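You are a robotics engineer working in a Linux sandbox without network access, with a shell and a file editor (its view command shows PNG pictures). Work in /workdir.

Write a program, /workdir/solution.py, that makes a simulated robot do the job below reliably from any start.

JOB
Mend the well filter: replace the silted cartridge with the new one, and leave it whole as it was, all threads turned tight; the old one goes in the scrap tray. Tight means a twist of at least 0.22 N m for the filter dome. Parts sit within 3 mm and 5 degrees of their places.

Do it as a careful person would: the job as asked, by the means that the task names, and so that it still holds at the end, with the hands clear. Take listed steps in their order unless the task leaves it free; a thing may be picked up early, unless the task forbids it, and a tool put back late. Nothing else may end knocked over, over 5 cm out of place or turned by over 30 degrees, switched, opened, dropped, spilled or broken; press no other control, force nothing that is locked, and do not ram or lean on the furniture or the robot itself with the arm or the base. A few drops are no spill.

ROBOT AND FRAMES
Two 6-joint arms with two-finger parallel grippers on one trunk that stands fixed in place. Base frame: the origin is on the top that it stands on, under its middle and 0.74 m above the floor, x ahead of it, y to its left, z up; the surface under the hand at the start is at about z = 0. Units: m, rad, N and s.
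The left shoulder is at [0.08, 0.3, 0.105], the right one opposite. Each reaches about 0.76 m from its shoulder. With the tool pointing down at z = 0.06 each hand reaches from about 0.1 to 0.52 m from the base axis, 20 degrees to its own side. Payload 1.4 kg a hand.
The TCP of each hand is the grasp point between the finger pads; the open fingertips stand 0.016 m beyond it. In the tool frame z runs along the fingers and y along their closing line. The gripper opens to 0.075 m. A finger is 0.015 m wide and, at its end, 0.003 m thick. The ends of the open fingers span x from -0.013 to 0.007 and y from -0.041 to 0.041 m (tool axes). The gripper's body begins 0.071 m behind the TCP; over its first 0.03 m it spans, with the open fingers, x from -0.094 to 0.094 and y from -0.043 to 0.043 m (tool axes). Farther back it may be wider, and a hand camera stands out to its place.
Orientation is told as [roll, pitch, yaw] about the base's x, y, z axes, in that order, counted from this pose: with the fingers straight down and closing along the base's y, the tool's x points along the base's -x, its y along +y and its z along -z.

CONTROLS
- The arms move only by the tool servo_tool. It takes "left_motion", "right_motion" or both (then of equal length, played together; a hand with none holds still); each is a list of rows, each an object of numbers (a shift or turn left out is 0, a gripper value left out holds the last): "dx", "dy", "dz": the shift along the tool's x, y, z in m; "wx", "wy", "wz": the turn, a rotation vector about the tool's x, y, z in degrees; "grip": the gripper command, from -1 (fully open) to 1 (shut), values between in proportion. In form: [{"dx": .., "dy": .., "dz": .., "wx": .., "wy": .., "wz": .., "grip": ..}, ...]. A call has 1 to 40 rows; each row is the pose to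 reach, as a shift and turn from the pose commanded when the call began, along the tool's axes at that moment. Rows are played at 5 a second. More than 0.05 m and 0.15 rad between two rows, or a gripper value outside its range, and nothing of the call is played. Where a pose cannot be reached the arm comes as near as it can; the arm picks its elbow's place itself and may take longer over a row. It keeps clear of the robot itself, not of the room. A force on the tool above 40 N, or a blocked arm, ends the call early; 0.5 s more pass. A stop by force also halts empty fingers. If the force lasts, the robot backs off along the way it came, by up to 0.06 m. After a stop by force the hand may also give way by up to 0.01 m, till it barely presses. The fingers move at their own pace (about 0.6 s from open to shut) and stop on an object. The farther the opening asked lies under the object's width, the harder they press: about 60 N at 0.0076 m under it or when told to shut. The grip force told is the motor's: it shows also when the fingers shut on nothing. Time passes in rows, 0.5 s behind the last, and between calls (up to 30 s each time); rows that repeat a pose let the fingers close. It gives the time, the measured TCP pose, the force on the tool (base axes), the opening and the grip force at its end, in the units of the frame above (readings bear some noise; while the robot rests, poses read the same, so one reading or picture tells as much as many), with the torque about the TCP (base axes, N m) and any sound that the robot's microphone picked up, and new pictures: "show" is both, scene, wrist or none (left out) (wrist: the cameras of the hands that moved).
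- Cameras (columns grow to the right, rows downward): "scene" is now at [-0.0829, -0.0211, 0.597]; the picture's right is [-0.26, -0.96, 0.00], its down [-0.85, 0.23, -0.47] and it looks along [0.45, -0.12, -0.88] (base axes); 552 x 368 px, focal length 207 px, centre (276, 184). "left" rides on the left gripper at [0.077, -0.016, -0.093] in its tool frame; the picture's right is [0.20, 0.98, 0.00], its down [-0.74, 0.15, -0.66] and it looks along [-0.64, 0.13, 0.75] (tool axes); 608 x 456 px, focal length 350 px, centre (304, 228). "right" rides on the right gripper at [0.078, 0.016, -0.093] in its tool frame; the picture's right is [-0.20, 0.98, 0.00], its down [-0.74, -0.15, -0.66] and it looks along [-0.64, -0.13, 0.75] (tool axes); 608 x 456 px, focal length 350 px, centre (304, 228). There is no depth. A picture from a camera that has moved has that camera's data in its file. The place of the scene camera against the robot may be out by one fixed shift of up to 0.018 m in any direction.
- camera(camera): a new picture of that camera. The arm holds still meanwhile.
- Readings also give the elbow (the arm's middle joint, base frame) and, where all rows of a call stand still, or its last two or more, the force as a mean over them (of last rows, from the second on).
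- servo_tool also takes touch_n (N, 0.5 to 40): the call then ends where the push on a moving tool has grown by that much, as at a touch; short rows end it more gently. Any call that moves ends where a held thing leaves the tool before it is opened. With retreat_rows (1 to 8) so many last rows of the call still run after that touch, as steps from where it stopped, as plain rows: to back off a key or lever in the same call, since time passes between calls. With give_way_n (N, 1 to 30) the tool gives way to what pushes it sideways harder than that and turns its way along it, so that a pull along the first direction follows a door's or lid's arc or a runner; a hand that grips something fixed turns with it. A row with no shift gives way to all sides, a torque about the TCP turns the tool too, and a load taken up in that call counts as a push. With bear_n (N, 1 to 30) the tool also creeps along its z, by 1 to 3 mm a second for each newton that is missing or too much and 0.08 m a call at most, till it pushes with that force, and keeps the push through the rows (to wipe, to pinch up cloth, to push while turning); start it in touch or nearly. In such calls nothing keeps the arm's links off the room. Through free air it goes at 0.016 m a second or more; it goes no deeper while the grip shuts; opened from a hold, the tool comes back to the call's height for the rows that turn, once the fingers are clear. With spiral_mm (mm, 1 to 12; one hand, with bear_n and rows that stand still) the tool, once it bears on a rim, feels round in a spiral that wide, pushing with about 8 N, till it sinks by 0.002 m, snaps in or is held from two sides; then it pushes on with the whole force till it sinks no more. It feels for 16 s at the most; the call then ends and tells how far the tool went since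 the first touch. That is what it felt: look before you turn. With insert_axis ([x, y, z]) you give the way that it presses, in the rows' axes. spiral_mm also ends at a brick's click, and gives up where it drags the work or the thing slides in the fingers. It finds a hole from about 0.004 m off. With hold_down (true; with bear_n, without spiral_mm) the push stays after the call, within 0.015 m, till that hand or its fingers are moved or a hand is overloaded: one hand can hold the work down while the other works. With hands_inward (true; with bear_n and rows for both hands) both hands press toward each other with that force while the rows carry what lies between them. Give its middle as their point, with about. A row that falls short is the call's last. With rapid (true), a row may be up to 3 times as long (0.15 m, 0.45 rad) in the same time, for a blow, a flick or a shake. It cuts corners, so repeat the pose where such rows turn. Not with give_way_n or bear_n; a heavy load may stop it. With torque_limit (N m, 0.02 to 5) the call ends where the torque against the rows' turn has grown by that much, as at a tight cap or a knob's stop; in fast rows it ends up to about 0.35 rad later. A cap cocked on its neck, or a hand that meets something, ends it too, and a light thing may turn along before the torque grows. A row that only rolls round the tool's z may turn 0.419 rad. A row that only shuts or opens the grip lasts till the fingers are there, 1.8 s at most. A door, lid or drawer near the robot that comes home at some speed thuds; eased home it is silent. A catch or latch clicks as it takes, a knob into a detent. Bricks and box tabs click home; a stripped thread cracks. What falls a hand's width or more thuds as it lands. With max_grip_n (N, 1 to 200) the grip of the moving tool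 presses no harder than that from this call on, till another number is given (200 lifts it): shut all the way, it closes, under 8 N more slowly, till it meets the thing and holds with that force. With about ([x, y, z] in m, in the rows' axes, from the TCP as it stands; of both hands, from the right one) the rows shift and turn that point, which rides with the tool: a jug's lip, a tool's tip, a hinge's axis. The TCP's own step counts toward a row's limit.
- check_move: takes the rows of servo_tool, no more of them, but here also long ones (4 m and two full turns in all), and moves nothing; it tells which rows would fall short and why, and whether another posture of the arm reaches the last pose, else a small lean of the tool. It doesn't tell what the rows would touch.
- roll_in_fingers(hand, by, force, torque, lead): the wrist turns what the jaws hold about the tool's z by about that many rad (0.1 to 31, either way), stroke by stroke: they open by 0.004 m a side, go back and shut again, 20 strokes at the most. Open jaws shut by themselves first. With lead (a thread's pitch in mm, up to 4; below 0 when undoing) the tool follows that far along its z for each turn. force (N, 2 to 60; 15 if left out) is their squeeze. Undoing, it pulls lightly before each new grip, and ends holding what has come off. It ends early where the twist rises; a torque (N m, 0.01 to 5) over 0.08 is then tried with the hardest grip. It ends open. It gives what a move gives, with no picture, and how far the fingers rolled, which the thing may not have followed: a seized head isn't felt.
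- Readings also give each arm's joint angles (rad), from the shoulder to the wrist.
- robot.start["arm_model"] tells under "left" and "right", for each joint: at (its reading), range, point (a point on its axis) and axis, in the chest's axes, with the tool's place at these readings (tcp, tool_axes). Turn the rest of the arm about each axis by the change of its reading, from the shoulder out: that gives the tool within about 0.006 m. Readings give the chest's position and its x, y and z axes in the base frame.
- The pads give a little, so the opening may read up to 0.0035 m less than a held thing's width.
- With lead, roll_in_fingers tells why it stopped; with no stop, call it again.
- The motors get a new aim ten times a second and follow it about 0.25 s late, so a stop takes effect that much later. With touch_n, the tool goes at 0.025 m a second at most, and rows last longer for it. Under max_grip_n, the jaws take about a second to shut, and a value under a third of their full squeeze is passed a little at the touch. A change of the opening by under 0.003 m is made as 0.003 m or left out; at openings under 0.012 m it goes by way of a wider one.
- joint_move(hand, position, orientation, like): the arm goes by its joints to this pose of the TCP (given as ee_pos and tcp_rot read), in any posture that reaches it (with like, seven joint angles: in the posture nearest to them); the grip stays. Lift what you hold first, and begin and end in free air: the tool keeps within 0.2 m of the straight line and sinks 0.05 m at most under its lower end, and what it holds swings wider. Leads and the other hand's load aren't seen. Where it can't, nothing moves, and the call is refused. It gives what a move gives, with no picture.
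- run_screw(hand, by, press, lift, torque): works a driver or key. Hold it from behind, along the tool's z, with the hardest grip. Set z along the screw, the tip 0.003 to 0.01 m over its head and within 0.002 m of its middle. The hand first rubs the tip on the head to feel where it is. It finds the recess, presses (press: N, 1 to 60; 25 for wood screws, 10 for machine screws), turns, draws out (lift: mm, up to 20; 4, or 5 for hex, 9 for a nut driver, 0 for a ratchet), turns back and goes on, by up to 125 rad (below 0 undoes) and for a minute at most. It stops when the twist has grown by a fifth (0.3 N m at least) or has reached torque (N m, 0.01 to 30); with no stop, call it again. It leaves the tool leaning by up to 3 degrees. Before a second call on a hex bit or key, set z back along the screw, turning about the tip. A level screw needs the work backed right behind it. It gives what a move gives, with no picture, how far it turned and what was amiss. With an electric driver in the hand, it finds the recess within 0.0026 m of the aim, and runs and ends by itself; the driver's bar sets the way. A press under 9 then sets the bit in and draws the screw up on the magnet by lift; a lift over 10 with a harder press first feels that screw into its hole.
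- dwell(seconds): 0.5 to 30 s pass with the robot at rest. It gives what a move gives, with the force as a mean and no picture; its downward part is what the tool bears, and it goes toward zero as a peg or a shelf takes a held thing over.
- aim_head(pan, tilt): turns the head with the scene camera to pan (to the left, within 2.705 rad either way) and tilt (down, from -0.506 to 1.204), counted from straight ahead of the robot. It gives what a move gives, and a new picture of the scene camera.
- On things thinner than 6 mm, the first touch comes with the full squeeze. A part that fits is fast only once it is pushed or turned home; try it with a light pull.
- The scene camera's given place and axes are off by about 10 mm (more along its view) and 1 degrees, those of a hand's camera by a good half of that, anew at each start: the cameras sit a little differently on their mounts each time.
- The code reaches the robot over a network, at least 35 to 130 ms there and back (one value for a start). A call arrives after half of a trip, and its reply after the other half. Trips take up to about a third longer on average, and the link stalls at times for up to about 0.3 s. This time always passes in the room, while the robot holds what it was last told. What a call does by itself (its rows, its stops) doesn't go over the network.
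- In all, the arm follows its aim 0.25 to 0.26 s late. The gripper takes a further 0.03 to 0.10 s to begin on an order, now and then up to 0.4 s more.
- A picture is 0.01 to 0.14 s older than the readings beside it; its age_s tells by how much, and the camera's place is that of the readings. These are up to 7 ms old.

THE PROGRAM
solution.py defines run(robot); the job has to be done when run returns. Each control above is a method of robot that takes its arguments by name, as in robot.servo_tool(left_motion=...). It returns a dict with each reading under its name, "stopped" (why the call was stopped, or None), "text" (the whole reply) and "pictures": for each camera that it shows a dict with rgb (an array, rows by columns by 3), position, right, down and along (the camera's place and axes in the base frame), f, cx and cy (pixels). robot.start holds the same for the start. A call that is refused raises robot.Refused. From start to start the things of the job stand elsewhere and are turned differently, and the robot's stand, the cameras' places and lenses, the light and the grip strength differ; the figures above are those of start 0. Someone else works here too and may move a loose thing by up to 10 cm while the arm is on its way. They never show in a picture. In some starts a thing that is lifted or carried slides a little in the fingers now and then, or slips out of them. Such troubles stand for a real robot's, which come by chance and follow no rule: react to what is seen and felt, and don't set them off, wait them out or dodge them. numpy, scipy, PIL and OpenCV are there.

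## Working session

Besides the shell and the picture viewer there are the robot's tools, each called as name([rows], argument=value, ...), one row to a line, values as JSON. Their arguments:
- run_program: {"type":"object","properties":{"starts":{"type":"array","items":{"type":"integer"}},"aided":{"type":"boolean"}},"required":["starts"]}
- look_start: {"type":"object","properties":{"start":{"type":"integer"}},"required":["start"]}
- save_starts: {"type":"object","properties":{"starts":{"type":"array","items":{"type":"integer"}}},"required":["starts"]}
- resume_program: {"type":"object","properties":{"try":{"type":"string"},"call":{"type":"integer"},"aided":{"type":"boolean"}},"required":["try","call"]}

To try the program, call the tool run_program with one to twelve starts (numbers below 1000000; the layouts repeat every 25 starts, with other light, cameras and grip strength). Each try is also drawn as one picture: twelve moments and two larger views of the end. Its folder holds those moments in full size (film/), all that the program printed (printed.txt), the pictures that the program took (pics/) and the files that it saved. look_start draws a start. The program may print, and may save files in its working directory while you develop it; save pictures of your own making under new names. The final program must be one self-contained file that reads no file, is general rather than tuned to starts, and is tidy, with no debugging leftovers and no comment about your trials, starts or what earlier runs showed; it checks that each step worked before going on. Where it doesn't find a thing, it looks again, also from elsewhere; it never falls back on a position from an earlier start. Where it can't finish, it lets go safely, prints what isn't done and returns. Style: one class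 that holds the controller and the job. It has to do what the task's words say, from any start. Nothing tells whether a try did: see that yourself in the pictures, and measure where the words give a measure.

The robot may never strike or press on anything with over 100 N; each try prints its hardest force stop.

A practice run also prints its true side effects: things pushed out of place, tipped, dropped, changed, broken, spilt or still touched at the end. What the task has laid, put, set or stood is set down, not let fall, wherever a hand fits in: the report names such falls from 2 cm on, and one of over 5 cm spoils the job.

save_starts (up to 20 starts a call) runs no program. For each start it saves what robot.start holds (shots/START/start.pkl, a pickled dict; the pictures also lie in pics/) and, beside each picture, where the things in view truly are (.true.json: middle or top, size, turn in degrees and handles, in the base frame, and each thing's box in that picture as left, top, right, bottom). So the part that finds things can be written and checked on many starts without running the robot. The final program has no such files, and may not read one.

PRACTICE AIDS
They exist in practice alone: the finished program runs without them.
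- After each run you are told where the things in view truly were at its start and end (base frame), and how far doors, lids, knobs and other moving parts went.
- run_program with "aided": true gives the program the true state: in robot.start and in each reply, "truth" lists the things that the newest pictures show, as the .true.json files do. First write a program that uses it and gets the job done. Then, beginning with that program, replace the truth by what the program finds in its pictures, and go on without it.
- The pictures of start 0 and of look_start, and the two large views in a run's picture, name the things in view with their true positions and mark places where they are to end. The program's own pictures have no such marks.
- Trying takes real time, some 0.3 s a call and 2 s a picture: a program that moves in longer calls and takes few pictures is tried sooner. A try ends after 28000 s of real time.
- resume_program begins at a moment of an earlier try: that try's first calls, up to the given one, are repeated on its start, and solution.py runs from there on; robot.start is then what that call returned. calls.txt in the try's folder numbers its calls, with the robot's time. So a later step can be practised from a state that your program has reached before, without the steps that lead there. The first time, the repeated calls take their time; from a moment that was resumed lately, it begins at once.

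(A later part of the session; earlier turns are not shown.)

```bash
cd /workdir && wc -l src/*.py && cat mk.sh mkd.sh && cat src/a_head.py
```

```text
  272 src/a_head.py
  153 src/b_arm.py
  317 src/b_vision.py
  264 src/c_motion.py
  471 src/d_job.py
 1477 total
#!/bin/bash
cd /workdir
if [ "$1" = final ]; then cat src/*.py > solution.py; else cat src/*.py work/debug.py | sed 's/^        if any(matched\[name\] < MATCHED/        self.clarity = matched\n&/; s/^        if score > 0.08:/        self.score = score\n&/' > solution.py; [ -n "$1" ] && echo "RESUME=('$1','$2')" >> solution.py; fi
python -m pyflakes solution.py 2>/dev/null | grep -v "imported but\|redefinition\|RESUME\|never used" ; python -c "import ast;ast.parse(open('solution.py').read())"
#!/bin/bash
# mkd.sh "SEED=0;GATHER=1;DROPS=[...]" [RUN STEP]
cd /workdir; ./mk.sh $2 $3; cat work/drop.py >> solution.py; echo "$1" >> solution.py
"""Replaces the cartridge of a well filter.

The dome is unscrewed and set aside, and so is the screen with its bung. The silted
cartridge goes into the scrap tray, the new one takes its seat, and screen and dome
go back on. The scene camera finds things roughly. The hand cameras fit the things'
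outlines, and the same fit estimates how far each arm truly is from where its motors
read it. Poses are 4 x 4 matrices in the base frame; a thing's origin is its foot.
"""
from contextlib import suppress
from types import SimpleNamespace as Record

import cv2
import numpy as np
from scipy.linalg import block_diag
from scipy.ndimage import map_coordinates
from scipy.spatial import ConvexHull
from scipy.spatial.transform import Rotation

MM, DEG = 1e-3, np.pi / 180
UP = np.array([0.0, 0.0, 1.0])
DOWNWARD = np.diag([-1.0, 1.0, -1.0, 1.0])
JOINTS = [0, 1, 3, 4, 5, 6]
BLUE, PALE, STEEL, DARK, RED, BROWN, MESH, SHADE = range(8)


# ---------------------------------------------------------------- rigid motions

def pose(shift=(0, 0, 0), turn=(0, 0, 0)):
    """The 4 x 4 pose of a shift and a rotation vector."""
    result = np.eye(4)
    result[:3, :3] = cv2.Rodrigues(np.array(turn, float))[0]
    result[:3, 3] = shift
    return result


def framed(position, axes):
    """The pose with this position and these three axes."""
    result = pose(position)
    result[:3, :3] = Rotation.from_matrix(np.transpose(axes)).as_matrix()
    return result


def camera_pose(picture):
    return framed(picture["position"], [picture[axis] for axis in ("right", "down", "along")])


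def upright(point, yaw=0.0):
    return pose(point, yaw * UP)


def raised(place, height):
    return pose(height * UP) @ place


def turned(place, turn, pivot):
    """A pose turned by a rotation vector about a point."""
    return pose(pivot, turn) @ pose(-np.asarray(pivot)) @ place


def gap(start, end):
    """The shift and the rotation vector from one pose to another."""
    turn = Rotation.from_matrix(end[:3, :3] @ start[:3, :3].T).as_rotvec()
    return end[:3, 3] - start[:3, 3], turn


def blend(start, end, share):
    shift, turn = gap(start, end)
    return pose(shift * share) @ turned(start, turn * share, start[:3, 3])


def between(start, end, step):
    """Even steps on the straight way from one pose to another."""
    shift, turn = gap(start, end)
    count = int(max(norm(shift) / step, norm(turn) / 0.11)) + 1
    return [blend(start, end, k / count) for k in range(1, count + 1)]


def direction(heading):
    return np.array([np.cos(heading), np.sin(heading), 0])


def hand_pose(point, heading, tilt):
    """The tool at a point, with its fingers tilted from straight down toward a heading."""
    return upright(point, heading) @ pose(turn=(0, -tilt, 0)) @ DOWNWARD


def apply(place, points):
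    return points @ np.swapaxes(place[..., :3, :3], -1, -2) + place[..., None, :3, 3]


def norm(vectors):
    return np.linalg.norm(vectors, axis=-1)


def wrap(angle, period=2 * np.pi):
    return (angle + period / 2) % period - period / 2


def yaw_of(place):
    """The direction at right angles to a pose's y axis, seen from above."""
    return np.arctan2(-place[0, 1], place[1, 1])


def tilt_of(place):
    return np.arccos(np.clip(place[2, 2], -1, 1))


def ramp(values, low, high):
    return np.clip((values - low) / (high - low), 0, 1)


def grid(*axes):
    return np.stack(np.meshgrid(*axes, indexing="ij"), -1).reshape(-1, len(axes))


def span(half, step):
    return np.arange(-round(half / step), round(half / step) + 1) * step


def standing(rows):
    """Upright poses from rows of x, y, z and yaw."""
    result = np.tile(np.eye(4), (len(rows), 1, 1))
    result[:, :3, :3] = Rotation.from_rotvec(rows[:, 3:] * UP).as_matrix()
    result[:, :3, 3] = rows[:, :3]
    return result


# ---------------------------------------------------------------- shapes (in mm)

def box(xs, ys, zs):
    return grid(xs, ys, zs)


def prism(radius, bottom, top, count=24):
    angles = np.arange(count) * 2 * np.pi / count
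    return np.array([(radius * np.cos(a), radius * np.sin(a), z) for a in angles for z in (bottom, top)])


def line(start, end, outward, material, step=3.0):
    """Edge samples: point, tangent, outward direction and the material inside."""
    start, end = np.array(start, float), np.array(end, float)
    count = max(2, int(norm(end - start) / step))
    tangent = (end - start) / norm(end - start)
    return [(*(start + (end - start) * (k + 0.5) / count), *tangent, *outward, material) for k in range(count)]


def polygon(corners, material, step=3.0):
    corners = np.array(corners, float)
    samples = []
    for start, end in zip(corners, np.roll(corners, 1, 0)):
        outward = (start + end) / 2 - corners.mean(0)
        samples += line(start, end, outward / norm(outward), material, step)
    return samples


def plate(x, y, z, length, width, material, step=3.0):
    signs = (1, 1), (1, -1), (-1, -1), (-1, 1)
    return polygon([(x + i * length / 2, y + j * width / 2, z) for i, j in signs], material, step)


def disc(x, y, z, radius, material, count):
    angles = np.arange(count) * 2 * np.pi / count
    return [(x + radius * c, y + radius * s, z, -s, c, 0, c, s, 0, material)
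            for c, s in zip(np.cos(angles), np.sin(angles))]


def drum(radius, bottom, top, material, ends=(-1, 1), step=3.0):
    """Silhouette samples of a cylinder: radius, height, share of the arc, end and material."""
    heights = np.arange(bottom + step / 2, top, step)
    shares = np.linspace(-0.92, 0.92, int(2.9 * radius / step))
    return ([(radius, z, side, 0, material) for z in heights for side in (-1, 1)]
            + [(radius, top if end > 0 else bottom, share, end, material) for end in ends for share in shares])


def arc(radius, height):
    """Samples of the near half of a ring round a cylinder."""
    return [(radius, height, share, 2, SHADE) for _, _, share, _, _ in drum(radius, 0, 0, SHADE, [1])]


def shape(solids, edges=(), drums=(), wall=0, grip=0, stride=8, period=0):
    """A thing as convex solids, fixed edges and silhouettes that move with the eye.

    Where the edges top a wall of some height, those that face the eye drop to its foot.
    grip is the height at which the thing is held, stride the step of a search for it,
    and period the turn in degrees after which it looks the same, 0 for a round thing.
    """
    edges, drums, corners = np.reshape(edges, (-1, 10)), np.reshape(drums, (-1, 5)), np.vstack(solids) * MM
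    planes = [np.unique(ConvexHull(np.multiply(s, MM)).equations.round(7), axis=0) for s in solids]
    return Record(planes=planes, corners=corners, radius=norm(corners[:, :2]).max(), height=corners[:, 2].max(),
                  wall=wall * MM, grip=grip * MM * UP, stride=stride * MM, period=period * DEG,
                  edges=edges[:, :9] * ([MM] * 3 + [1] * 6), drums=drums[:, :4] * [MM, MM, 1, 1],
                  material=np.r_[edges[:, 9], drums[:, 4]].astype(int))


def outline(form, eyes):
    """Points, tangents and outward directions of a shape's edges, seen from each eye."""
    radius, height, share, end = form.drums.T
    x, y, z = eyes.T[:, :, None]
    half = np.arccos(np.minimum(radius / np.hypot(x, y), 1))
    angle = np.arctan2(y, x) + np.where(np.sign(z - height) == end, np.pi + share * (np.pi - half), share * half)
    c, s, level = np.cos(angle), np.sin(angle), np.sign(abs(end))
    columns = radius * c, radius * s, height, -s * level, c * level, 1 - level, c, s, end
    fixed = np.repeat(form.edges[None], len(eyes), 0)
    fixed[..., 2] -= form.wall * (((eyes[:, None] - fixed[..., :3]) * fixed[..., 6:]).sum(-1) > 0)
    return np.split(np.concatenate([fixed, np.stack(np.broadcast_arrays(*columns), -1)], 1), 3, -1)


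def resting(form, tilt):
    """The pose of a shape that rests on the bench at a tilt, with its middle over the origin."""
    place = pose(turn=(0, tilt, 0))
    return pose((-np.sin(tilt) * form.height / 2, 0, -apply(place, form.corners)[:, 2].min())) @ place


def distance(form, points):
    """A lower bound of the distance from points, in the shape's frame, to its solids."""
    return np.min([(points @ p[:, :3].T + p[:, 3]).max(-1) for p in form.planes], 0)


def blocks(form, eye, points, shrink=0.8 * MM):
    """Whether the shape lies between the eye and each of the points."""
    blocked = np.zeros(len(points), bool)
    for planes in form.planes:
        start = planes[:, :3] @ eye + planes[:, 3] + shrink
        rate = (points - eye) @ planes[:, :3].T + 1e-12
        crossing = -start / rate
        blocked |= np.where(rate < 0, crossing, 0).max(1).clip(0) < np.where(rate > 0, crossing, 1).min(1).clip(max=1)
    return blocked


def cartridge(material, core):
    return shape([prism(24, 0, 68.8)], disc(0, 0, 68.7, *core, 24) + disc(0, 0, 68.2, 23.9, SHADE, 36),
                 drum(23.9, 1, 67.8, material), grip=58)


def finger_section(z, back, outer):
    return box((back, 7), (0, outer), (z,))


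SHAPES = {
    "filter": shape(
        [box((-110, 110), (-60, 60), (0, 14)), prism(41, 14, 50), prism(35, 50, 63),
         box((-106, 106), (-12, 12), (20, 47)), box((-226, -154), (-60, 10), (0, 22))],
        plate(0, -52, 14, 130, 12.2, PALE) + [s for x in (-72, 72) for s in plate(x, -32, 14, 26.2, 12.2, PALE)]
        + [s for x in (-98, 98) for y in (-48, 48) for s in disc(x, y, 14, 3.9, STEEL, 10)],
        drum(43.6, 14.5, 15, BLUE, [-1]) + drum(41.1, 22, 49.7, BLUE, [1]) + drum(34.1, 63, 63.5, BLUE, [1]),
        stride=10, period=360),
    "dome": shape(
        [prism(41, 0, 14), prism(35.8, 14, 75), box((-26, 26), (-6, 6), (75, 96))],
        plate(0, 0, 95.3, 54.1, 12, SHADE) + plate(0, 0, 76.8, 54.6, 12.4, SHADE),
        drum(41.5, 2, 12, BLUE, []) + drum(41, 12, 12.6, BLUE, [1]) + drum(35.8, 70.1, 74.1, BLUE), grip=97),
    "screen": shape([prism(28.2, 0, 60)], disc(0, 0, 59.8, 28.2, STEEL, 48) + disc(0, 0, 60, 12, SHADE, 24),
                    arc(28, 5) + arc(28, 52) + [s for k in range(6) for s in arc(27.5, 17.5 + 5.6 * k)[::2]]
                    + drum(27.9, 0, 59.8, MESH), grip=50),
    "bung": shape([prism(8, 0, 12), prism(22, 12, 16), prism(9, 16, 32)], (),
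                  arc(21.8, 16.3) + arc(9, 31) + drum(8.8, 0.5, 11, DARK, [-1], 1.5)
                  + drum(21.75, 11.4, 16.1, DARK) + drum(9.1, 16, 31.3, DARK, [1], 1), grip=35, stride=6),
    "old cartridge": cartridge(BROWN, (12, STEEL)),
    "new cartridge": cartridge(PALE, (9.5, DARK)),
    "tray": shape([box((-95, 95), (-70, 70), (0, 35))],
                  [s for s in plate(0, 0, 35, 188, 138, RED, 5) if abs(s[0]) < 83 or abs(s[1]) < 58],
                  wall=34, stride=22, period=180),
    "leaflet": shape([np.vstack([box((-210, 210), (-97, 97), (0,)), box((-210, 210), (45, 60), (265,))])],
                     polygon([(-210, -96, 0), (210, -96, 0), (210, 55, 265), (-210, 55, 265)], PALE, 30),
                     stride=35, period=360),
    "wall": shape([box((-2000, 2000), (500, 2000), (0, 1000))]),  # in the filter's frame
    "finger": shape(
        [np.vstack([finger_section(15, -3, 2), finger_section(-10, -25, 6)]),
         np.vstack([finger_section(-10, -25, 6), finger_section(-55, -55, 23), finger_section(-71, -55, 27)])],
        line((7.3, 2.5, 12), (7.35, 5.3, -4), (0, 1, 0), DARK, 2) + line((7.75, 9.3, -20), (8, 19.5, -45), (0, 1, 0), DARK)
        + line((-6.7, -0.5, 11), (-29.2, 0.3, -15), (0, -1, 0), DARK)
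        + line((5.4, 0.7, 16), (5.4, 2.3, 16), (1, 0, 1), DARK, 0.25)),
}
```

```bash
cd /workdir && cat src/b_arm.py
```

```text
# Heights of the parts' feet in the filter (the bung's in the screen), and what each must clear to come off.
SEATS = {"dome": 0.053, "screen": 0.04, "bung": 0.049, "old cartridge": 0.028, "new cartridge": 0.028}
CLEAR_HEIGHT = {"dome": 0.122, "screen": 0.098, "bung": 0.101, "old cartridge": 0.064, "new cartridge": 0.064}
WIDTHS = {"dome": 0.0125, "screen": 0.055, "bung": 0.017, "old cartridge": 0.046, "new cartridge": 0.046}
SQUEEZE = {"dome": 200, "screen": 50, "bung": 40, "old cartridge": 45, "new cartridge": 45}
RESTS = {"screen": (0, 90), "bung": (0, 41, 131, 180), "old cartridge": (0, 90), "new cartridge": (0, 90)}
LEAD, THREAD_ANGLE = 3 * MM / (2 * np.pi), 6 * np.pi
THREAD_START = SEATS["dome"] + LEAD * THREAD_ANGLE
TIGHT = 0.9  # N m as the motors read it, which leaves room for their friction

# The score from which a search counts as a find, the share of an outline that a fit has to
# match where that isn't half, and the extra room left round roughly known things.
CLEARLY = {"filter": 0.33, "leaflet": 0.35, "tray": 0.45, "new cartridge": 0.65, "old cartridge": 0.3,
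           "dome": 0.3, "screen": 0.3, "bung": 0.4}
MATCHED = {"screen": 0.43, "filter": 0.75}
DOUBT = {"leaflet": 20 * MM, "wall": 10 * MM, "tray": 5 * MM}

# How far a thing may be from its recorded pose: shifts along and turns about its own axes.
FIXED = np.full(6, 1e-5)
SEATED = np.r_[1.5 * MM, 1.5 * MM, 1.5 * MM, 1 * DEG, 1 * DEG, 1e-5]
TURNING = np.r_[1 * MM, 1 * MM, 1 * MM, 0.3 * DEG, 0.3 * DEG, 2 * DEG]
LOOSE = np.r_[4 * MM, 4 * MM, 1e-5, 1e-5, 1e-5, 2 * DEG]

# Calibration views of the filter: swing and tilt in degrees, distance behind it and height.
VIEWS = [(0, 15, 0.07, 0.2), (40, 10, 0.07, 0.18), (70, 5, 0.06, 0.18), (0, 25, 0.07, 0.18),
         (-40, 10, 0.07, 0.18), (-70, 5, 0.06, 0.18), (0, 10, 0.04, 0.19)]
SWINGS = np.array([0, 15, -15, 30, -30, 50, -50, 70, -70, 90, -90]) * DEG
TILTS = np.array([10, 3, 16, 19, 22, 25, 28, 34, 40, -5]) * DEG
ELBOW_BEND = 45 * DEG  # a straighter arm strays from where its motors read it
ARMS_APART = 37 * MM  # any closer, and the robot itself holds the arm back

ROW = "dx", "dy", "dz", "wx", "wy", "wz"
FRICTION = np.array([0.04, 0.1, 0.15, 0.5, 0.4, 0.55]) * DEG
POLE = np.c_[np.linspace((0, 0, 0.01), (-0.16, 0, 0.31), 10), [0.055] + [0.028] * 9]
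TRUNK = np.c_[np.linspace((0, 0, 0), (0, 0, 0.4), 14), np.full(14, 0.03)]

# Spheres round the gripper's body, camera and wrist, in the tool frame: x, y, z and radius.
HAND = np.vstack([np.c_[grid((-78, -39, 0, 39, 78), (-27, 27), (-88,)), np.full(10, 19)],
                  [(80, 0, -100, 34), (40, 0, -115, 25), (-44, 0, -125, 45), (-44, 0, -175, 45)]]) * MM
FINGER = np.array([(1, 1, 13, 4), (-3, 2, 3, 6), (-16, 3, -12, 8), (0, 5, -14, 7), (-32, 8, -32, 10),
                   (-3, 8, -32, 9), (-45, 14, -55, 14), (-8, 14, -55, 14)]) * MM

# Standard deviations of an arm's errors: joint offsets, sag, its stand, its camera's
# mount, and what is left over at one posture.
ARM_SPREAD = np.r_[[2 * DEG] * 6, [1 * DEG] * 3, 15 * MM, 15 * MM, 6 * MM, 0.5 * DEG, 0.5 * DEG, 3 * DEG,
                   [4.5 * MM] * 3, [0.6 * DEG] * 3, [0.7 * MM] * 3, [0.2 * DEG] * 3]


class FilterService:
    """The controller of the robot and the steps of the job."""

    def __init__(self, robot):
        self.robot = robot
        self.pivot = np.zeros(3)
        self.things, self.fallen = {}, set()
        self.arms = [self.describe_arm(side) for side in ("left", "right")]
        self.gaze, self.overviews = robot.start["head pan, tilt"], []
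        self.take_readings(robot.start)
        for arm in self.arms:
            arm.aim, arm.sense = arm.q, np.zeros(6)

    # ------------------------------------------------------------ the arms and their errors

    def describe_arm(self, side):
        start = self.robot.start
        model, chest = start["arm_model"][side], framed(start["chest position"], start["chest axes"])
        axes = np.array(model["axis"])[JOINTS] @ chest[:3, :3].T
        zero, limits = np.array(model["at"])[JOINTS], np.array(model["range"])[JOINTS].T
        limits[0, 2] = ELBOW_BEND
        return Record(side=side, zero=zero, q=zero, rest=zero, limits=limits,
                      points=apply(chest, np.array(model["point"])[JOINTS]), axes=axes / norm(axes)[:, None],
                      tcp=chest @ framed(model["tcp"], model["tool_axes"]),
                      mount=np.linalg.inv(self.reading(start, side)) @ camera_pose(start["pictures"][side]),
                      errors=np.zeros(len(ARM_SPREAD)), cov=np.diag(ARM_SPREAD ** 2), calibrated=False)

    @staticmethod
    def reading(reply, side):
        turn = Rotation.from_euler("xyz", reply[side + "_tcp_rot"]).as_rotvec()
        return pose(reply[side + "_ee_pos"], turn) @ DOWNWARD

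    def take_readings(self, reply):
        """Takes over the joint angles; what was learnt of a posture fades as the arm leaves it."""
        self.reply = reply
        for arm in self.arms:
            angles = np.array(reply[arm.side + "_joint angles"])[JOINTS]
            q = self.correct(arm, angles, self.chain(arm, angles)[0], self.reading(reply, arm.side))
            keep = np.r_[np.ones(21), np.full(6, np.exp(-norm(q - arm.q) / 0.5))]
            arm.errors = arm.errors * keep
            arm.cov = arm.cov * np.outer(keep, keep) + np.diag((1 - keep ** 2) * ARM_SPREAD ** 2)
            arm.q, arm.width = q, reply[arm.side + "_grip_width"]

    @staticmethod
    def chain(arm, q):
        """The tool's pose at these joint angles, with a point on each joint's axis and the axes."""
        place, points, axes = np.eye(4), [], []
        for point, axis, angle in zip(arm.points, arm.axes, q - arm.zero):
            points.append(place[:3, :3] @ point + place[:3, 3])
            axes.append(place[:3, :3] @ axis)
            link = pose(point, axis * angle)
            link[:3, 3] -= link[:3, :3] @ point
            place = place @ link
        return place @ arm.tcp, np.array(points), np.array(axes)

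    def correct(self, arm, q, now, goal):
        """One Newton step of the joints that takes the tool from one pose toward another."""
        tool, points, axes = self.chain(arm, q)
        jacobian = np.vstack([np.cross(axes, tool[:3, 3] - points).T, 0.2 * axes.T])
        shift, turn = gap(now, goal)
        step = jacobian.T @ np.linalg.solve(jacobian @ jacobian.T + 1e-6 * np.eye(6), np.r_[shift, 0.2 * turn])
        return q + step * min(1, 0.5 / (abs(step).max() + 1e-9))

    def stand(self, arm, errors=None):
        """Where this arm's base frame truly lies, with the filter taken as fixed."""
        errors = arm.errors if errors is None else errors
        return turned(pose(errors[9:12]), errors[12:15], self.pivot)

    def tool(self, arm=None, q=None, errors=None):
        """The true pose of an arm's tool."""
        arm = arm or self.arm
        q, errors = arm.q if q is None else q, arm.errors if errors is None else errors
        tool, points, axes = self.chain(arm, q)
        levers = np.cross(axes, tool[:3, 3] - points)[:, 2] / 0.3
        true_q = q + errors[:6] + np.r_[0, errors[6:9], 0, 0] * levers
        return self.stand(arm, errors) @ self.chain(arm, true_q)[0] @ pose(errors[21:24], errors[24:27])

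    def solve(self, arm, goal, q=None):
        """The joint angles that bring the tool truly to a pose, or None."""
        q = arm.q if q is None else q
        back = np.linalg.inv(self.stand(arm))
        for _ in range(16):
            q, before = self.correct(arm, q, back @ self.tool(arm, q), back @ goal), q
            if abs(q - before).max() < 2e-3:
                return q
        return None

    def fingers(self, arm, width=None):
        """The poses of the two fingers in the tool frame; one is the other's mirror image."""
        finger = pose((0, (arm.width if width is None else width) / 2, 0))
        return finger, np.diag([1.0, -1, 1, 1]) @ finger

    def spheres(self, arm, q, width=None):
        """Centres and radii of spheres that cover an arm and its hand."""
        tool, (_, points, axes) = self.tool(arm, q), self.chain(arm, q)
        crook = points[2] + 0.24 * np.cross(points[3] - points[2], axes[2])
        bones = (points[1], points[2], 7), (crook, points[3], 7), (points[4], points[5], 2)
        links = apply(self.stand(arm), np.vstack([np.linspace(*bone) for bone in bones]))
        hand = np.vstack([HAND[:, :3]] + [apply(f, FINGER[:, :3]) for f in self.fingers(arm, width)])
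        radii = np.r_[np.full(len(links), 42 * MM), HAND[:, 3], FINGER[:, 3], FINGER[:, 3]]
        return np.vstack([links, apply(tool, hand)]), radii
```

```bash
cd /workdir && cat src/b_vision.py
```

```text
    # ------------------------------------------------------------ pictures

    def develop(self, picture, arm=None):
        """A picture with its material maps, judged against the colour of the bench."""
        shot = Record(rgb=cv2.GaussianBlur(picture["rgb"].astype(np.float32), (0, 0), 0.7), arm=arm,
                      given=camera_pose(picture), f=picture["f"], centre=np.array([picture["cx"], picture["cy"]]) - 0.5)
        shot.open = self.unhidden(shot)
        red, green, blue = np.moveaxis(np.log(shot.rgb + 8), -1, 0)
        colours = np.array([blue - red, green - 0.6 * red - 0.4 * blue, green])
        cool, tint, shot.light = colours - self.bench_colour(shot, colours)[:, None, None]
        blue, red = ramp(cool, 0.66, 0.95), ramp(-tint, 0.2, 0.35)
        steel = ramp(cool, 0.12, 0.36) * (1 - blue)
        dark = ramp(cool - 0.35 * shot.light, 0.18, 0.48) * ramp(-shot.light, 0.1, 0.45) * (1 - blue)
        brown = ramp(-cv2.GaussianBlur(tint, (0, 0), 1), 0.025, 0.07) * (1 - red) * (1 - steel)
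        grain = 255 * ramp(abs(shot.light - cv2.GaussianBlur(shot.light, (0, 0), 2)), 0.015, 0.05)
        shot.wires = cv2.medianBlur(grain.astype(np.uint8), 9) / 255
        shot.maps = np.array([blue, steel * (1 - dark), steel, dark, red, brown, np.maximum(steel, shot.wires), 0 * red])
        return shot

    def bench_colour(self, shot, colours):
        """The coolness, tint and lightness of the wood that a picture shows close by."""
        middle = shot.given[:3, 3] * [1, 1, 0] if shot.arm else (0.27, 0, 0)
        points = grid(span(0.25, 0.005), span(0.25, 0.005), [0]) + middle
        pixels = self.pixels(shot, apply(np.linalg.inv(self.camera(shot)), points))
        cool, tint, _ = samples = np.array([self.sample(colour, pixels) for colour in colours])
        wood = (self.sample(shot.open, pixels) > 0) & (cool > -1.1) & (cool < -0.28) & (tint > -0.15)
        return np.median(samples[:, wood] if wood.any() else samples, 1)

    def camera(self, shot, errors=None):
        if shot.arm is None:
            return shot.given
        errors = shot.arm.errors if errors is None else errors
        return self.tool(shot.arm, errors=errors) @ shot.arm.mount @ pose(errors[15:18], errors[18:21])

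    @staticmethod
    def pixels(shot, points):
        return points[..., :2] / np.maximum(points[..., 2:], 1e-3) * shot.f + shot.centre

    @staticmethod
    def sample(image, pixels, *layer):
        where = np.broadcast_arrays(*layer, pixels[..., 1], pixels[..., 0])
        return map_coordinates(image, where, order=1, mode="nearest")

    def unhidden(self, shot):
        """The pixels of a picture that the robot doesn't cover."""
        mask = np.zeros(shot.rgb.shape[:2], np.uint8)
        mask[2:-2, 2:-2] = 1
        view = np.linalg.inv(self.camera(shot))
        if shot.arm:
            mask[-50:] = 0
            for finger in self.fingers(shot.arm):
                corners = self.pixels(shot, apply(view @ self.tool(shot.arm) @ finger, SHAPES["finger"].corners))
                for part in (corners[:8], corners[8:]):
                    cv2.fillConvexPoly(mask, cv2.convexHull(part.round().astype(np.int32)), 0)
        balls = np.vstack([POLE] + [np.c_[self.spheres(arm, arm.q)] for arm in self.arms if arm is not shot.arm])
        for centre, radius in zip(apply(view, balls[:, :3]), balls[:, 3]):
            if centre[2] > 0.05:
                size = (radius + 6 * MM) * shot.f * norm(centre) / centre[2] ** 2
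                cv2.circle(mask, self.pixels(shot, centre).round().astype(int), int(min(size, 200)), 0, -1)
        return mask

    def project(self, shot, form, places):
        """A shape's edge samples at poses in the camera's frame: points, pixels and outward normals."""
        eyes = -np.einsum("kji,kj->ki", places[:, :3, :3], places[:, :3, 3])
        points, tangents, outwards = outline(form, eyes)
        seen = apply(places, points)
        pixels = self.pixels(shot, seen)
        along, out = (self.pixels(shot, apply(places, points + 1e-4 * d)) - pixels for d in (tangents, outwards))
        normals = along[..., ::-1] * [1, -1] / (norm(along)[..., None] + 1e-12)
        return seen, pixels, normals * np.sign((normals * out).sum(-1, keepdims=True))

    def contrast(self, shot, name, places, reach=4 * MM):
        """For each pose, how well a thing's materials end at its edges in a picture."""
        form, view, scores = SHAPES[name], np.linalg.inv(self.camera(shot)), []
        for batch in np.array_split(places, len(places) // 1000 + 1):
            seen, pixels, normals = self.project(shot, form, view @ batch)
            step = normals * np.maximum(reach * shot.f / np.maximum(seen[..., 2:], 0.05), 1.5)
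            inside, outside = (self.sample(shot.maps, pixels + side * step, form.material) for side in (-1, 1))
            valid = (self.sample(shot.open, pixels) > 0) & (seen[..., 2] > 0.03) & (form.material != SHADE)
            expected = np.maximum(valid.sum(1), 0.6 * (form.material != SHADE).sum())
            scores.append(((inside - outside) * valid).sum(1) / expected)
        return np.concatenate(scores)

    def search(self, shot, name, centre, extent, yaws=None, tilt=0):
        """The best pose of a thing that rests round a point, from coarse to fine, and its score."""
        form = SHAPES[name]
        step, turn, rest = form.stride, form.stride / form.radius, resting(form, tilt * DEG)
        period = 2 * np.pi if tilt % 180 else form.period
        points = grid(span(extent, step), span(extent, step), [0]) + centre
        rows = np.array([(*point, yaw) for point in points[self.plausible(shot, name, points, rest)]
                         for yaw in yaws or np.arange(0, period + 1e-6, turn)])
        if not len(rows):
            return pose(centre), 0
        offsets = grid([-1, 0, 1], [-1, 0, 1], [0], [-1, 0, 1] if period else [0])
        for keep in (30, 12, 6, 1):
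            scores = self.contrast(shot, name, standing(rows) @ rest, max(step, 4 * MM))
            best = rows[np.argsort(-scores)[:keep]]
            step, turn = step / 2, turn / 2
            rows = np.unique((best[:, None] + offsets * [step, step, 0, turn]).reshape(-1, 4).round(6), axis=0)
        return standing(best)[0] @ rest, scores.max()

    def plausible(self, shot, name, points, rest):
        """Which of the points are in the picture, within the arms' range and not taken by another thing."""
        form, view = SHAPES[name], np.linalg.inv(self.camera(shot))
        seen = apply(view, points + apply(rest, form.corners).mean(0))
        free = (seen[:, 2] > 0.04) & (abs(self.pixels(shot, seen) - shot.centre) < shot.centre).all(1)
        away = np.min([norm(points - arm.points[0]) for arm in self.arms], 0)
        free &= away < 0.6 + form.radius
        if name in self.fallen:
            pixels = self.pixels(shot, seen)
            others = [(other, view @ self.where(other)) for other in set(self.things) - {name, "tray"}]
            likely = shot.maps[form.material[-1]] * cv2.erode(shot.open, np.ones((15, 15)))
            free &= (away > 0.16) & (self.sample(likely, pixels) > 0.2) & self.in_sight(shot, seen, pixels, others)
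        if points[0, 2] < 0.01:
            for other in set(self.things) - {name, "tray"}:
                if self.things[other].on is None:
                    free &= distance(SHAPES[other], apply(np.linalg.inv(self.where(other)), points)) > 5 * MM
        return free

    def agreement(self, shot, name, places, blur):
        """For each pose, how well a picture's edges of any colour run along those of a thing and its load."""
        down, right = np.gradient(np.log(shot.rgb + 8), axis=(0, 1))
        slopes = right + 1j * down
        grain = (slopes ** 2).sum(-1) / ((abs(slopes) ** 2).sum(-1) + 0.04 ** 2) * shot.open
        grain = np.array([cv2.GaussianBlur(part, (0, 0), blur) - cv2.GaussianBlur(part, (0, 0), 8)
                          for part in (grain.real, grain.imag)])
        view, back, scores = np.linalg.inv(self.camera(shot)), np.linalg.inv(self.where(name)), []
        for part in (name, *self.stack(name)):
            _, pixels, normals = self.project(shot, SHAPES[part], view @ places @ back @ self.where(part))
            x, y = np.moveaxis(normals, -1, 0)
            scores.append(self.sample(grain, pixels, 0) * (x * x - y * y) + self.sample(grain, pixels, 1) * 2 * x * y)
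        return np.hstack(scores).mean(1)

    def hone(self, shot, name, frame, rows, steps):
        """The pose of a thing that agrees best with a picture, and its score.

        Begins with rows of shifts and turns in a frame's axes, and goes on in ever finer steps; small changes win.
        """
        local, offsets = np.linalg.inv(frame) @ self.where(name), grid(*[[-1, 0, 1] if s else [0] for s in steps])
        for keep, blur in (25, 2), (8, 1.2), (3, 0.7), (1, 0.7):
            places = frame @ np.array([pose(row[:3], row[3:]) for row in rows]) @ local
            scores = self.agreement(shot, name, places, blur) - abs(rows) @ [3, 3, 1, 0.15, 0.15, 0.15]
            best = np.argsort(-scores)[:keep]
            steps = np.multiply(steps, [0.6, 0.8, 0.6, 0.6, 0.6, 0.6])
            rows = np.unique((rows[best, None] + offsets * steps).reshape(-1, 6).round(6), axis=0)
        return places[best[0]], scores.max()

    def find_in_hand(self, shot, name):
        """Searches the ways a thing can have slid and pitched in the fingers."""
        step, turn = 1.5 * MM, 2.5 * DEG
        rows = grid(span(9 * MM, step), [0], span(16 * MM, step) + 9 * MM, [0], span(15 * DEG, turn), [0])
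        place, score = self.hone(shot, name, self.tool(), rows, [step, 0.8 * MM, step, 0, turn, 0])
        if score > 0.08:
            self.note(name, np.linalg.inv(self.tool()) @ place, "hand")

    def study(self, shot, name):
        """Finds in a close picture how a fallen part has come to rest; tells whether it is there."""
        before, middle, finds = self.where(name), SHAPES[name].height / 2 * UP, []
        for tilt in RESTS[name]:
            self.note(name, self.search(shot, name, apply(before, middle[None])[0] * [1, 1, 0], 0.05, tilt=tilt)[0])
            step, turn = 1.5 * MM, 4 * DEG
            rows = grid(span(9 * MM, step), span(9 * MM, step), [0], [0], [0], span(16 * DEG * (tilt % 180 > 0), turn))
            frame = upright(apply(self.where(name), middle[None])[0])
            place, score = self.hone(shot, name, frame, rows, [step, step, 0, 0, 0, turn * (tilt % 180 > 0)])
            finds.append((score + 0.3 * self.contrast(shot, name, place[None])[0], place))
        score, place = max(finds, key=lambda found: found[0])
        self.score = [round(float(f[0]), 2) for f in finds]
        if name == "screen" and self.lid_evidence(shot, place) + 0.05 * place[:3, 2] @ before[:3, 2] < 0:
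            place = place @ pose(2 * middle, (0, np.pi, 0))
        self.note(name, place if score > 0.25 else before)
        return score > 0.25

    def lid_evidence(self, shot, place):
        """How clearly the screen's lid is where a pose has it: wires show in the open end, but not in the lid."""
        back = np.linalg.inv(place) @ self.camera(shot)
        toward = back[:3, 3] - SHAPES["screen"].height / 2 * UP
        ring = np.array(disc(0, 0, 60 * (toward[2] > 0), 18.5, SHADE, 24))[:, :3] * MM
        wires = self.sample(shot.wires, self.pixels(shot, apply(np.linalg.inv(back), ring))).mean()
        return (0.6 - wires) * np.sign(toward[2]) * ramp(abs(toward[2]) / norm(toward), 0.3, 0.5)

    def rib_turn(self, shot):
        """How far the dome's rib is seen turned from its recorded pose."""
        form, turns = SHAPES["dome"], span(np.pi / 2, 1.5 * DEG)
        places = np.linalg.inv(self.camera(shot)) @ self.where("dome") @ standing(grid([0], [0], [0], turns))
        _, pixels, normals = (values[:, form.material == SHADE] for values in self.project(shot, form, places))
        inside, outside = (self.sample(shot.light, pixels + side * normals) for side in (-1.5, 1.5))
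        blue = self.sample(shot.maps[BLUE], pixels - 2 * normals) * self.sample(shot.open, pixels)
        return turns[(abs(inside - outside).clip(max=0.25) * blue).sum(1).argmax()]

    def bare(self, point, radius=0.055):
        """Whether there is nothing but the bench round a point, in the newest overview that shows it."""
        offsets = grid(span(radius, 0.005), span(radius, 0.005), [0])
        for shot in reversed(self.overviews):
            pixels = self.pixels(shot, apply(np.linalg.inv(self.camera(shot)), point + offsets[norm(offsets) < radius]))
            if self.sample(shot.open, pixels).mean() > 0.95:
                return (self.sample(shot.maps[[BLUE, STEEL, DARK, RED]].max(0), pixels) > 0.5).mean() < 0.08
        return False

    def not_red(self, shot):
        """The share of the tray's recorded opening that a picture shows in another colour, the load apart."""
        view = np.linalg.inv(self.camera(shot))
        seen = apply(view @ self.where("tray"), grid(span(0.087, 0.003), span(0.063, 0.003), [0.035]))
        pixels = self.pixels(shot, seen)
        wider = np.diag([1.15, 1.15, 1.1, 1]) @ pose(-3 * MM * UP)
        load = [(name, view @ self.where(name) @ wider) for name in self.stack("hand")]
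        shown = self.in_sight(shot, seen, pixels, load) & (self.sample(shot.open, pixels) > 0)
        return 1 - (self.sample(shot.maps[RED], pixels[shown]) > 0.3).sum() / max(shown.sum(), 1)

    def edge_shifts(self, shot, pixels, normals, material, reach, sharp):
        """How far along its normal each edge is seen, if at all: where its material ends, or at any sharp step."""
        steps = span(reach.max() + 2, 0.5)
        lines = pixels[:, None] + steps[:, None] * normals[:, None]
        if sharp:
            colours = np.stack([self.sample(shot.rgb[..., k], lines) for k in range(3)], -1)
            strength, least = norm(colours[:, 2:-4] - colours[:, 4:-2]), 6
        else:
            profile = self.sample(shot.maps, lines, material[:, None])
            strength, least = profile[:, :-6] - profile[:, 6:], 0.3
        before, middle, after = strength[:, :-2], strength[:, 1:-1], strength[:, 2:]
        nearness = (steps[4:-4] / reach[:, None]) ** 2
        merit = np.where((middle > before) & (middle >= after) & (middle > least) & (nearness <= 1),
                         middle * np.exp(-nearness), 0)
        best = np.arange(len(pixels)), merit.argmax(1)
        bend = (before - 2 * middle + after)[best] - 1e-9
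        shifts = steps[4:-4][best[1]] + np.clip(0.25 * (before - after)[best] / bend, -0.25, 0.25)
        return shifts, merit[best] > 0

    # ------------------------------------------------------------ where things are

    def note(self, name, place, on=None):
        """Records a thing's pose: on the bench, in the "hand", or on another thing."""
        self.things[name] = Record(place=place, on=on)

    def set_on(self, name, place, on=None):
        """Records that a thing stands at a pose of the base frame, on the bench or on another thing."""
        self.note(name, np.linalg.inv(self.where(on)) @ place if on else place, on)

    def stack(self, name):
        """The things that rest on a thing."""
        above = [other for other, thing in self.things.items() if thing.on == name]
        return above + [upper for other in above for upper in self.stack(other)]

    def where(self, name, tool=None, nudges=None):
        thing, pivot = self.things[name], pose(SHAPES[name].grip)
        place = thing.place
        if nudges and name in nudges:
            place = place @ pivot @ nudges[name] @ np.linalg.inv(pivot)
        if thing.on == "hand":
            return (self.tool() if tool is None else tool) @ place
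        return self.where(thing.on, tool, nudges) @ place if thing.on else place

    def fit(self, shot, spreads, needed):
        """Fits outlines to a hand's picture, which refines the arm's errors and the things' poses.

        spreads gives six standard deviations for each thing to be fitted. Nothing is changed
        unless the needed ones are clearly seen.
        """
        arm, size = shot.arm, len(ARM_SPREAD)
        prior = np.r_[arm.errors, np.zeros(6 * len(spreads))]
        cov = block_diag(arm.cov, np.diag(np.concatenate(list(spreads.values())) ** 2))

        def nudges(state):
            return {name: pose(*row) for name, row in zip(spreads, state[size:].reshape(-1, 2, 3))}

        def bodies(state):
            tool, moved = self.tool(arm, errors=state[:size]), nudges(state)
            places = [self.where(name, tool, moved) for name in self.things]
            places += [tool @ moved.get("finger", np.eye(4)) @ finger for finger in self.fingers(arm)]
            return np.linalg.inv(self.camera(shot, state[:size])) @ places

        names = [*self.things, "finger", "finger"]
        rates = np.array([bodies(prior + step) for step in 1e-5 * np.eye(len(prior))]) @ np.linalg.inv(bodies(prior))
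        rates = np.concatenate([rates[..., :3, 3], rates[..., [2, 0, 1], [1, 2, 0]]], -1) / 1e-5
        state, information, matched = prior, np.linalg.inv(cov), {}
        for narrowing in (1, 0.7, 0.5, 0.3, 0.15, 0.05, 0, 0, 0):
            places, terms = bodies(state), []
            for k, name in enumerate(names):
                if name not in spreads:
                    continue
                seen, pixels, normals = (a[0] for a in self.project(shot, SHAPES[name], places[k:k + 1]))
                visible = self.in_sight(shot, seen, pixels, zip(names, places))
                seen, pixels, normals, material = (a[visible] for a in (seen, pixels, normals, SHAPES[name].material))
                matched[name] = 0
                if len(seen) < 10:
                    continue
                gradient = np.c_[normals * shot.f, -((pixels - shot.centre) * normals).sum(1)] / seen[:, 2:]
                rows = np.c_[gradient, np.cross(seen, gradient)] @ rates[:, k].T
                reach = np.clip(2.5 * narrowing * np.sqrt((rows @ cov * rows).sum(1)), 2.5, 25)
                shifts, found = self.edge_shifts(shot, pixels, normals, material, reach, narrowing == 0)
                matched[name] = (found & (abs(shifts) < 1)).sum() / max(len(seen), 25)
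                terms.append(np.c_[rows, shifts + rows @ (state - prior), reach][found])
            if not terms:
                return False
            terms = np.vstack(terms)
            rows, shifts, reach = terms[:, :-2], terms[:, -2], terms[:, -1]
            for scale in (1, 0.4, 0.2):
                misfit = (shifts - rows @ (state - prior)) / (scale * reach)
                weighted = rows.T / (1 + misfit ** 2) / (0.6 * reach) ** 2
                posterior = np.linalg.inv(information + weighted @ rows)
                state = prior + posterior @ weighted @ shifts
        if any(matched[name] < MATCHED.get(name, 0.5) for name in needed):
            return False
        arm.errors, arm.cov = state[:size], posterior[:size, :size]
        for name, nudge in nudges(state).items():
            if name in self.things and name != "filter":
                pivot = pose(SHAPES[name].grip)
                self.things[name].place = self.things[name].place @ pivot @ nudge @ np.linalg.inv(pivot)
        return True

    def in_sight(self, shot, seen, pixels, bodies):
        """Which points, given in the camera's frame, are in the picture with nothing in front."""
        height, width = shot.open.shape
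        visible = (seen[:, 2] > 0.02) & (pixels > 3).all(1) & (pixels < [width - 4, height - 55]).all(1)
        for name, place in bodies:
            back = np.linalg.inv(place)
            visible[visible] = ~blocks(SHAPES[name], back[:3, 3], apply(back, seen[visible]))
        return visible
```

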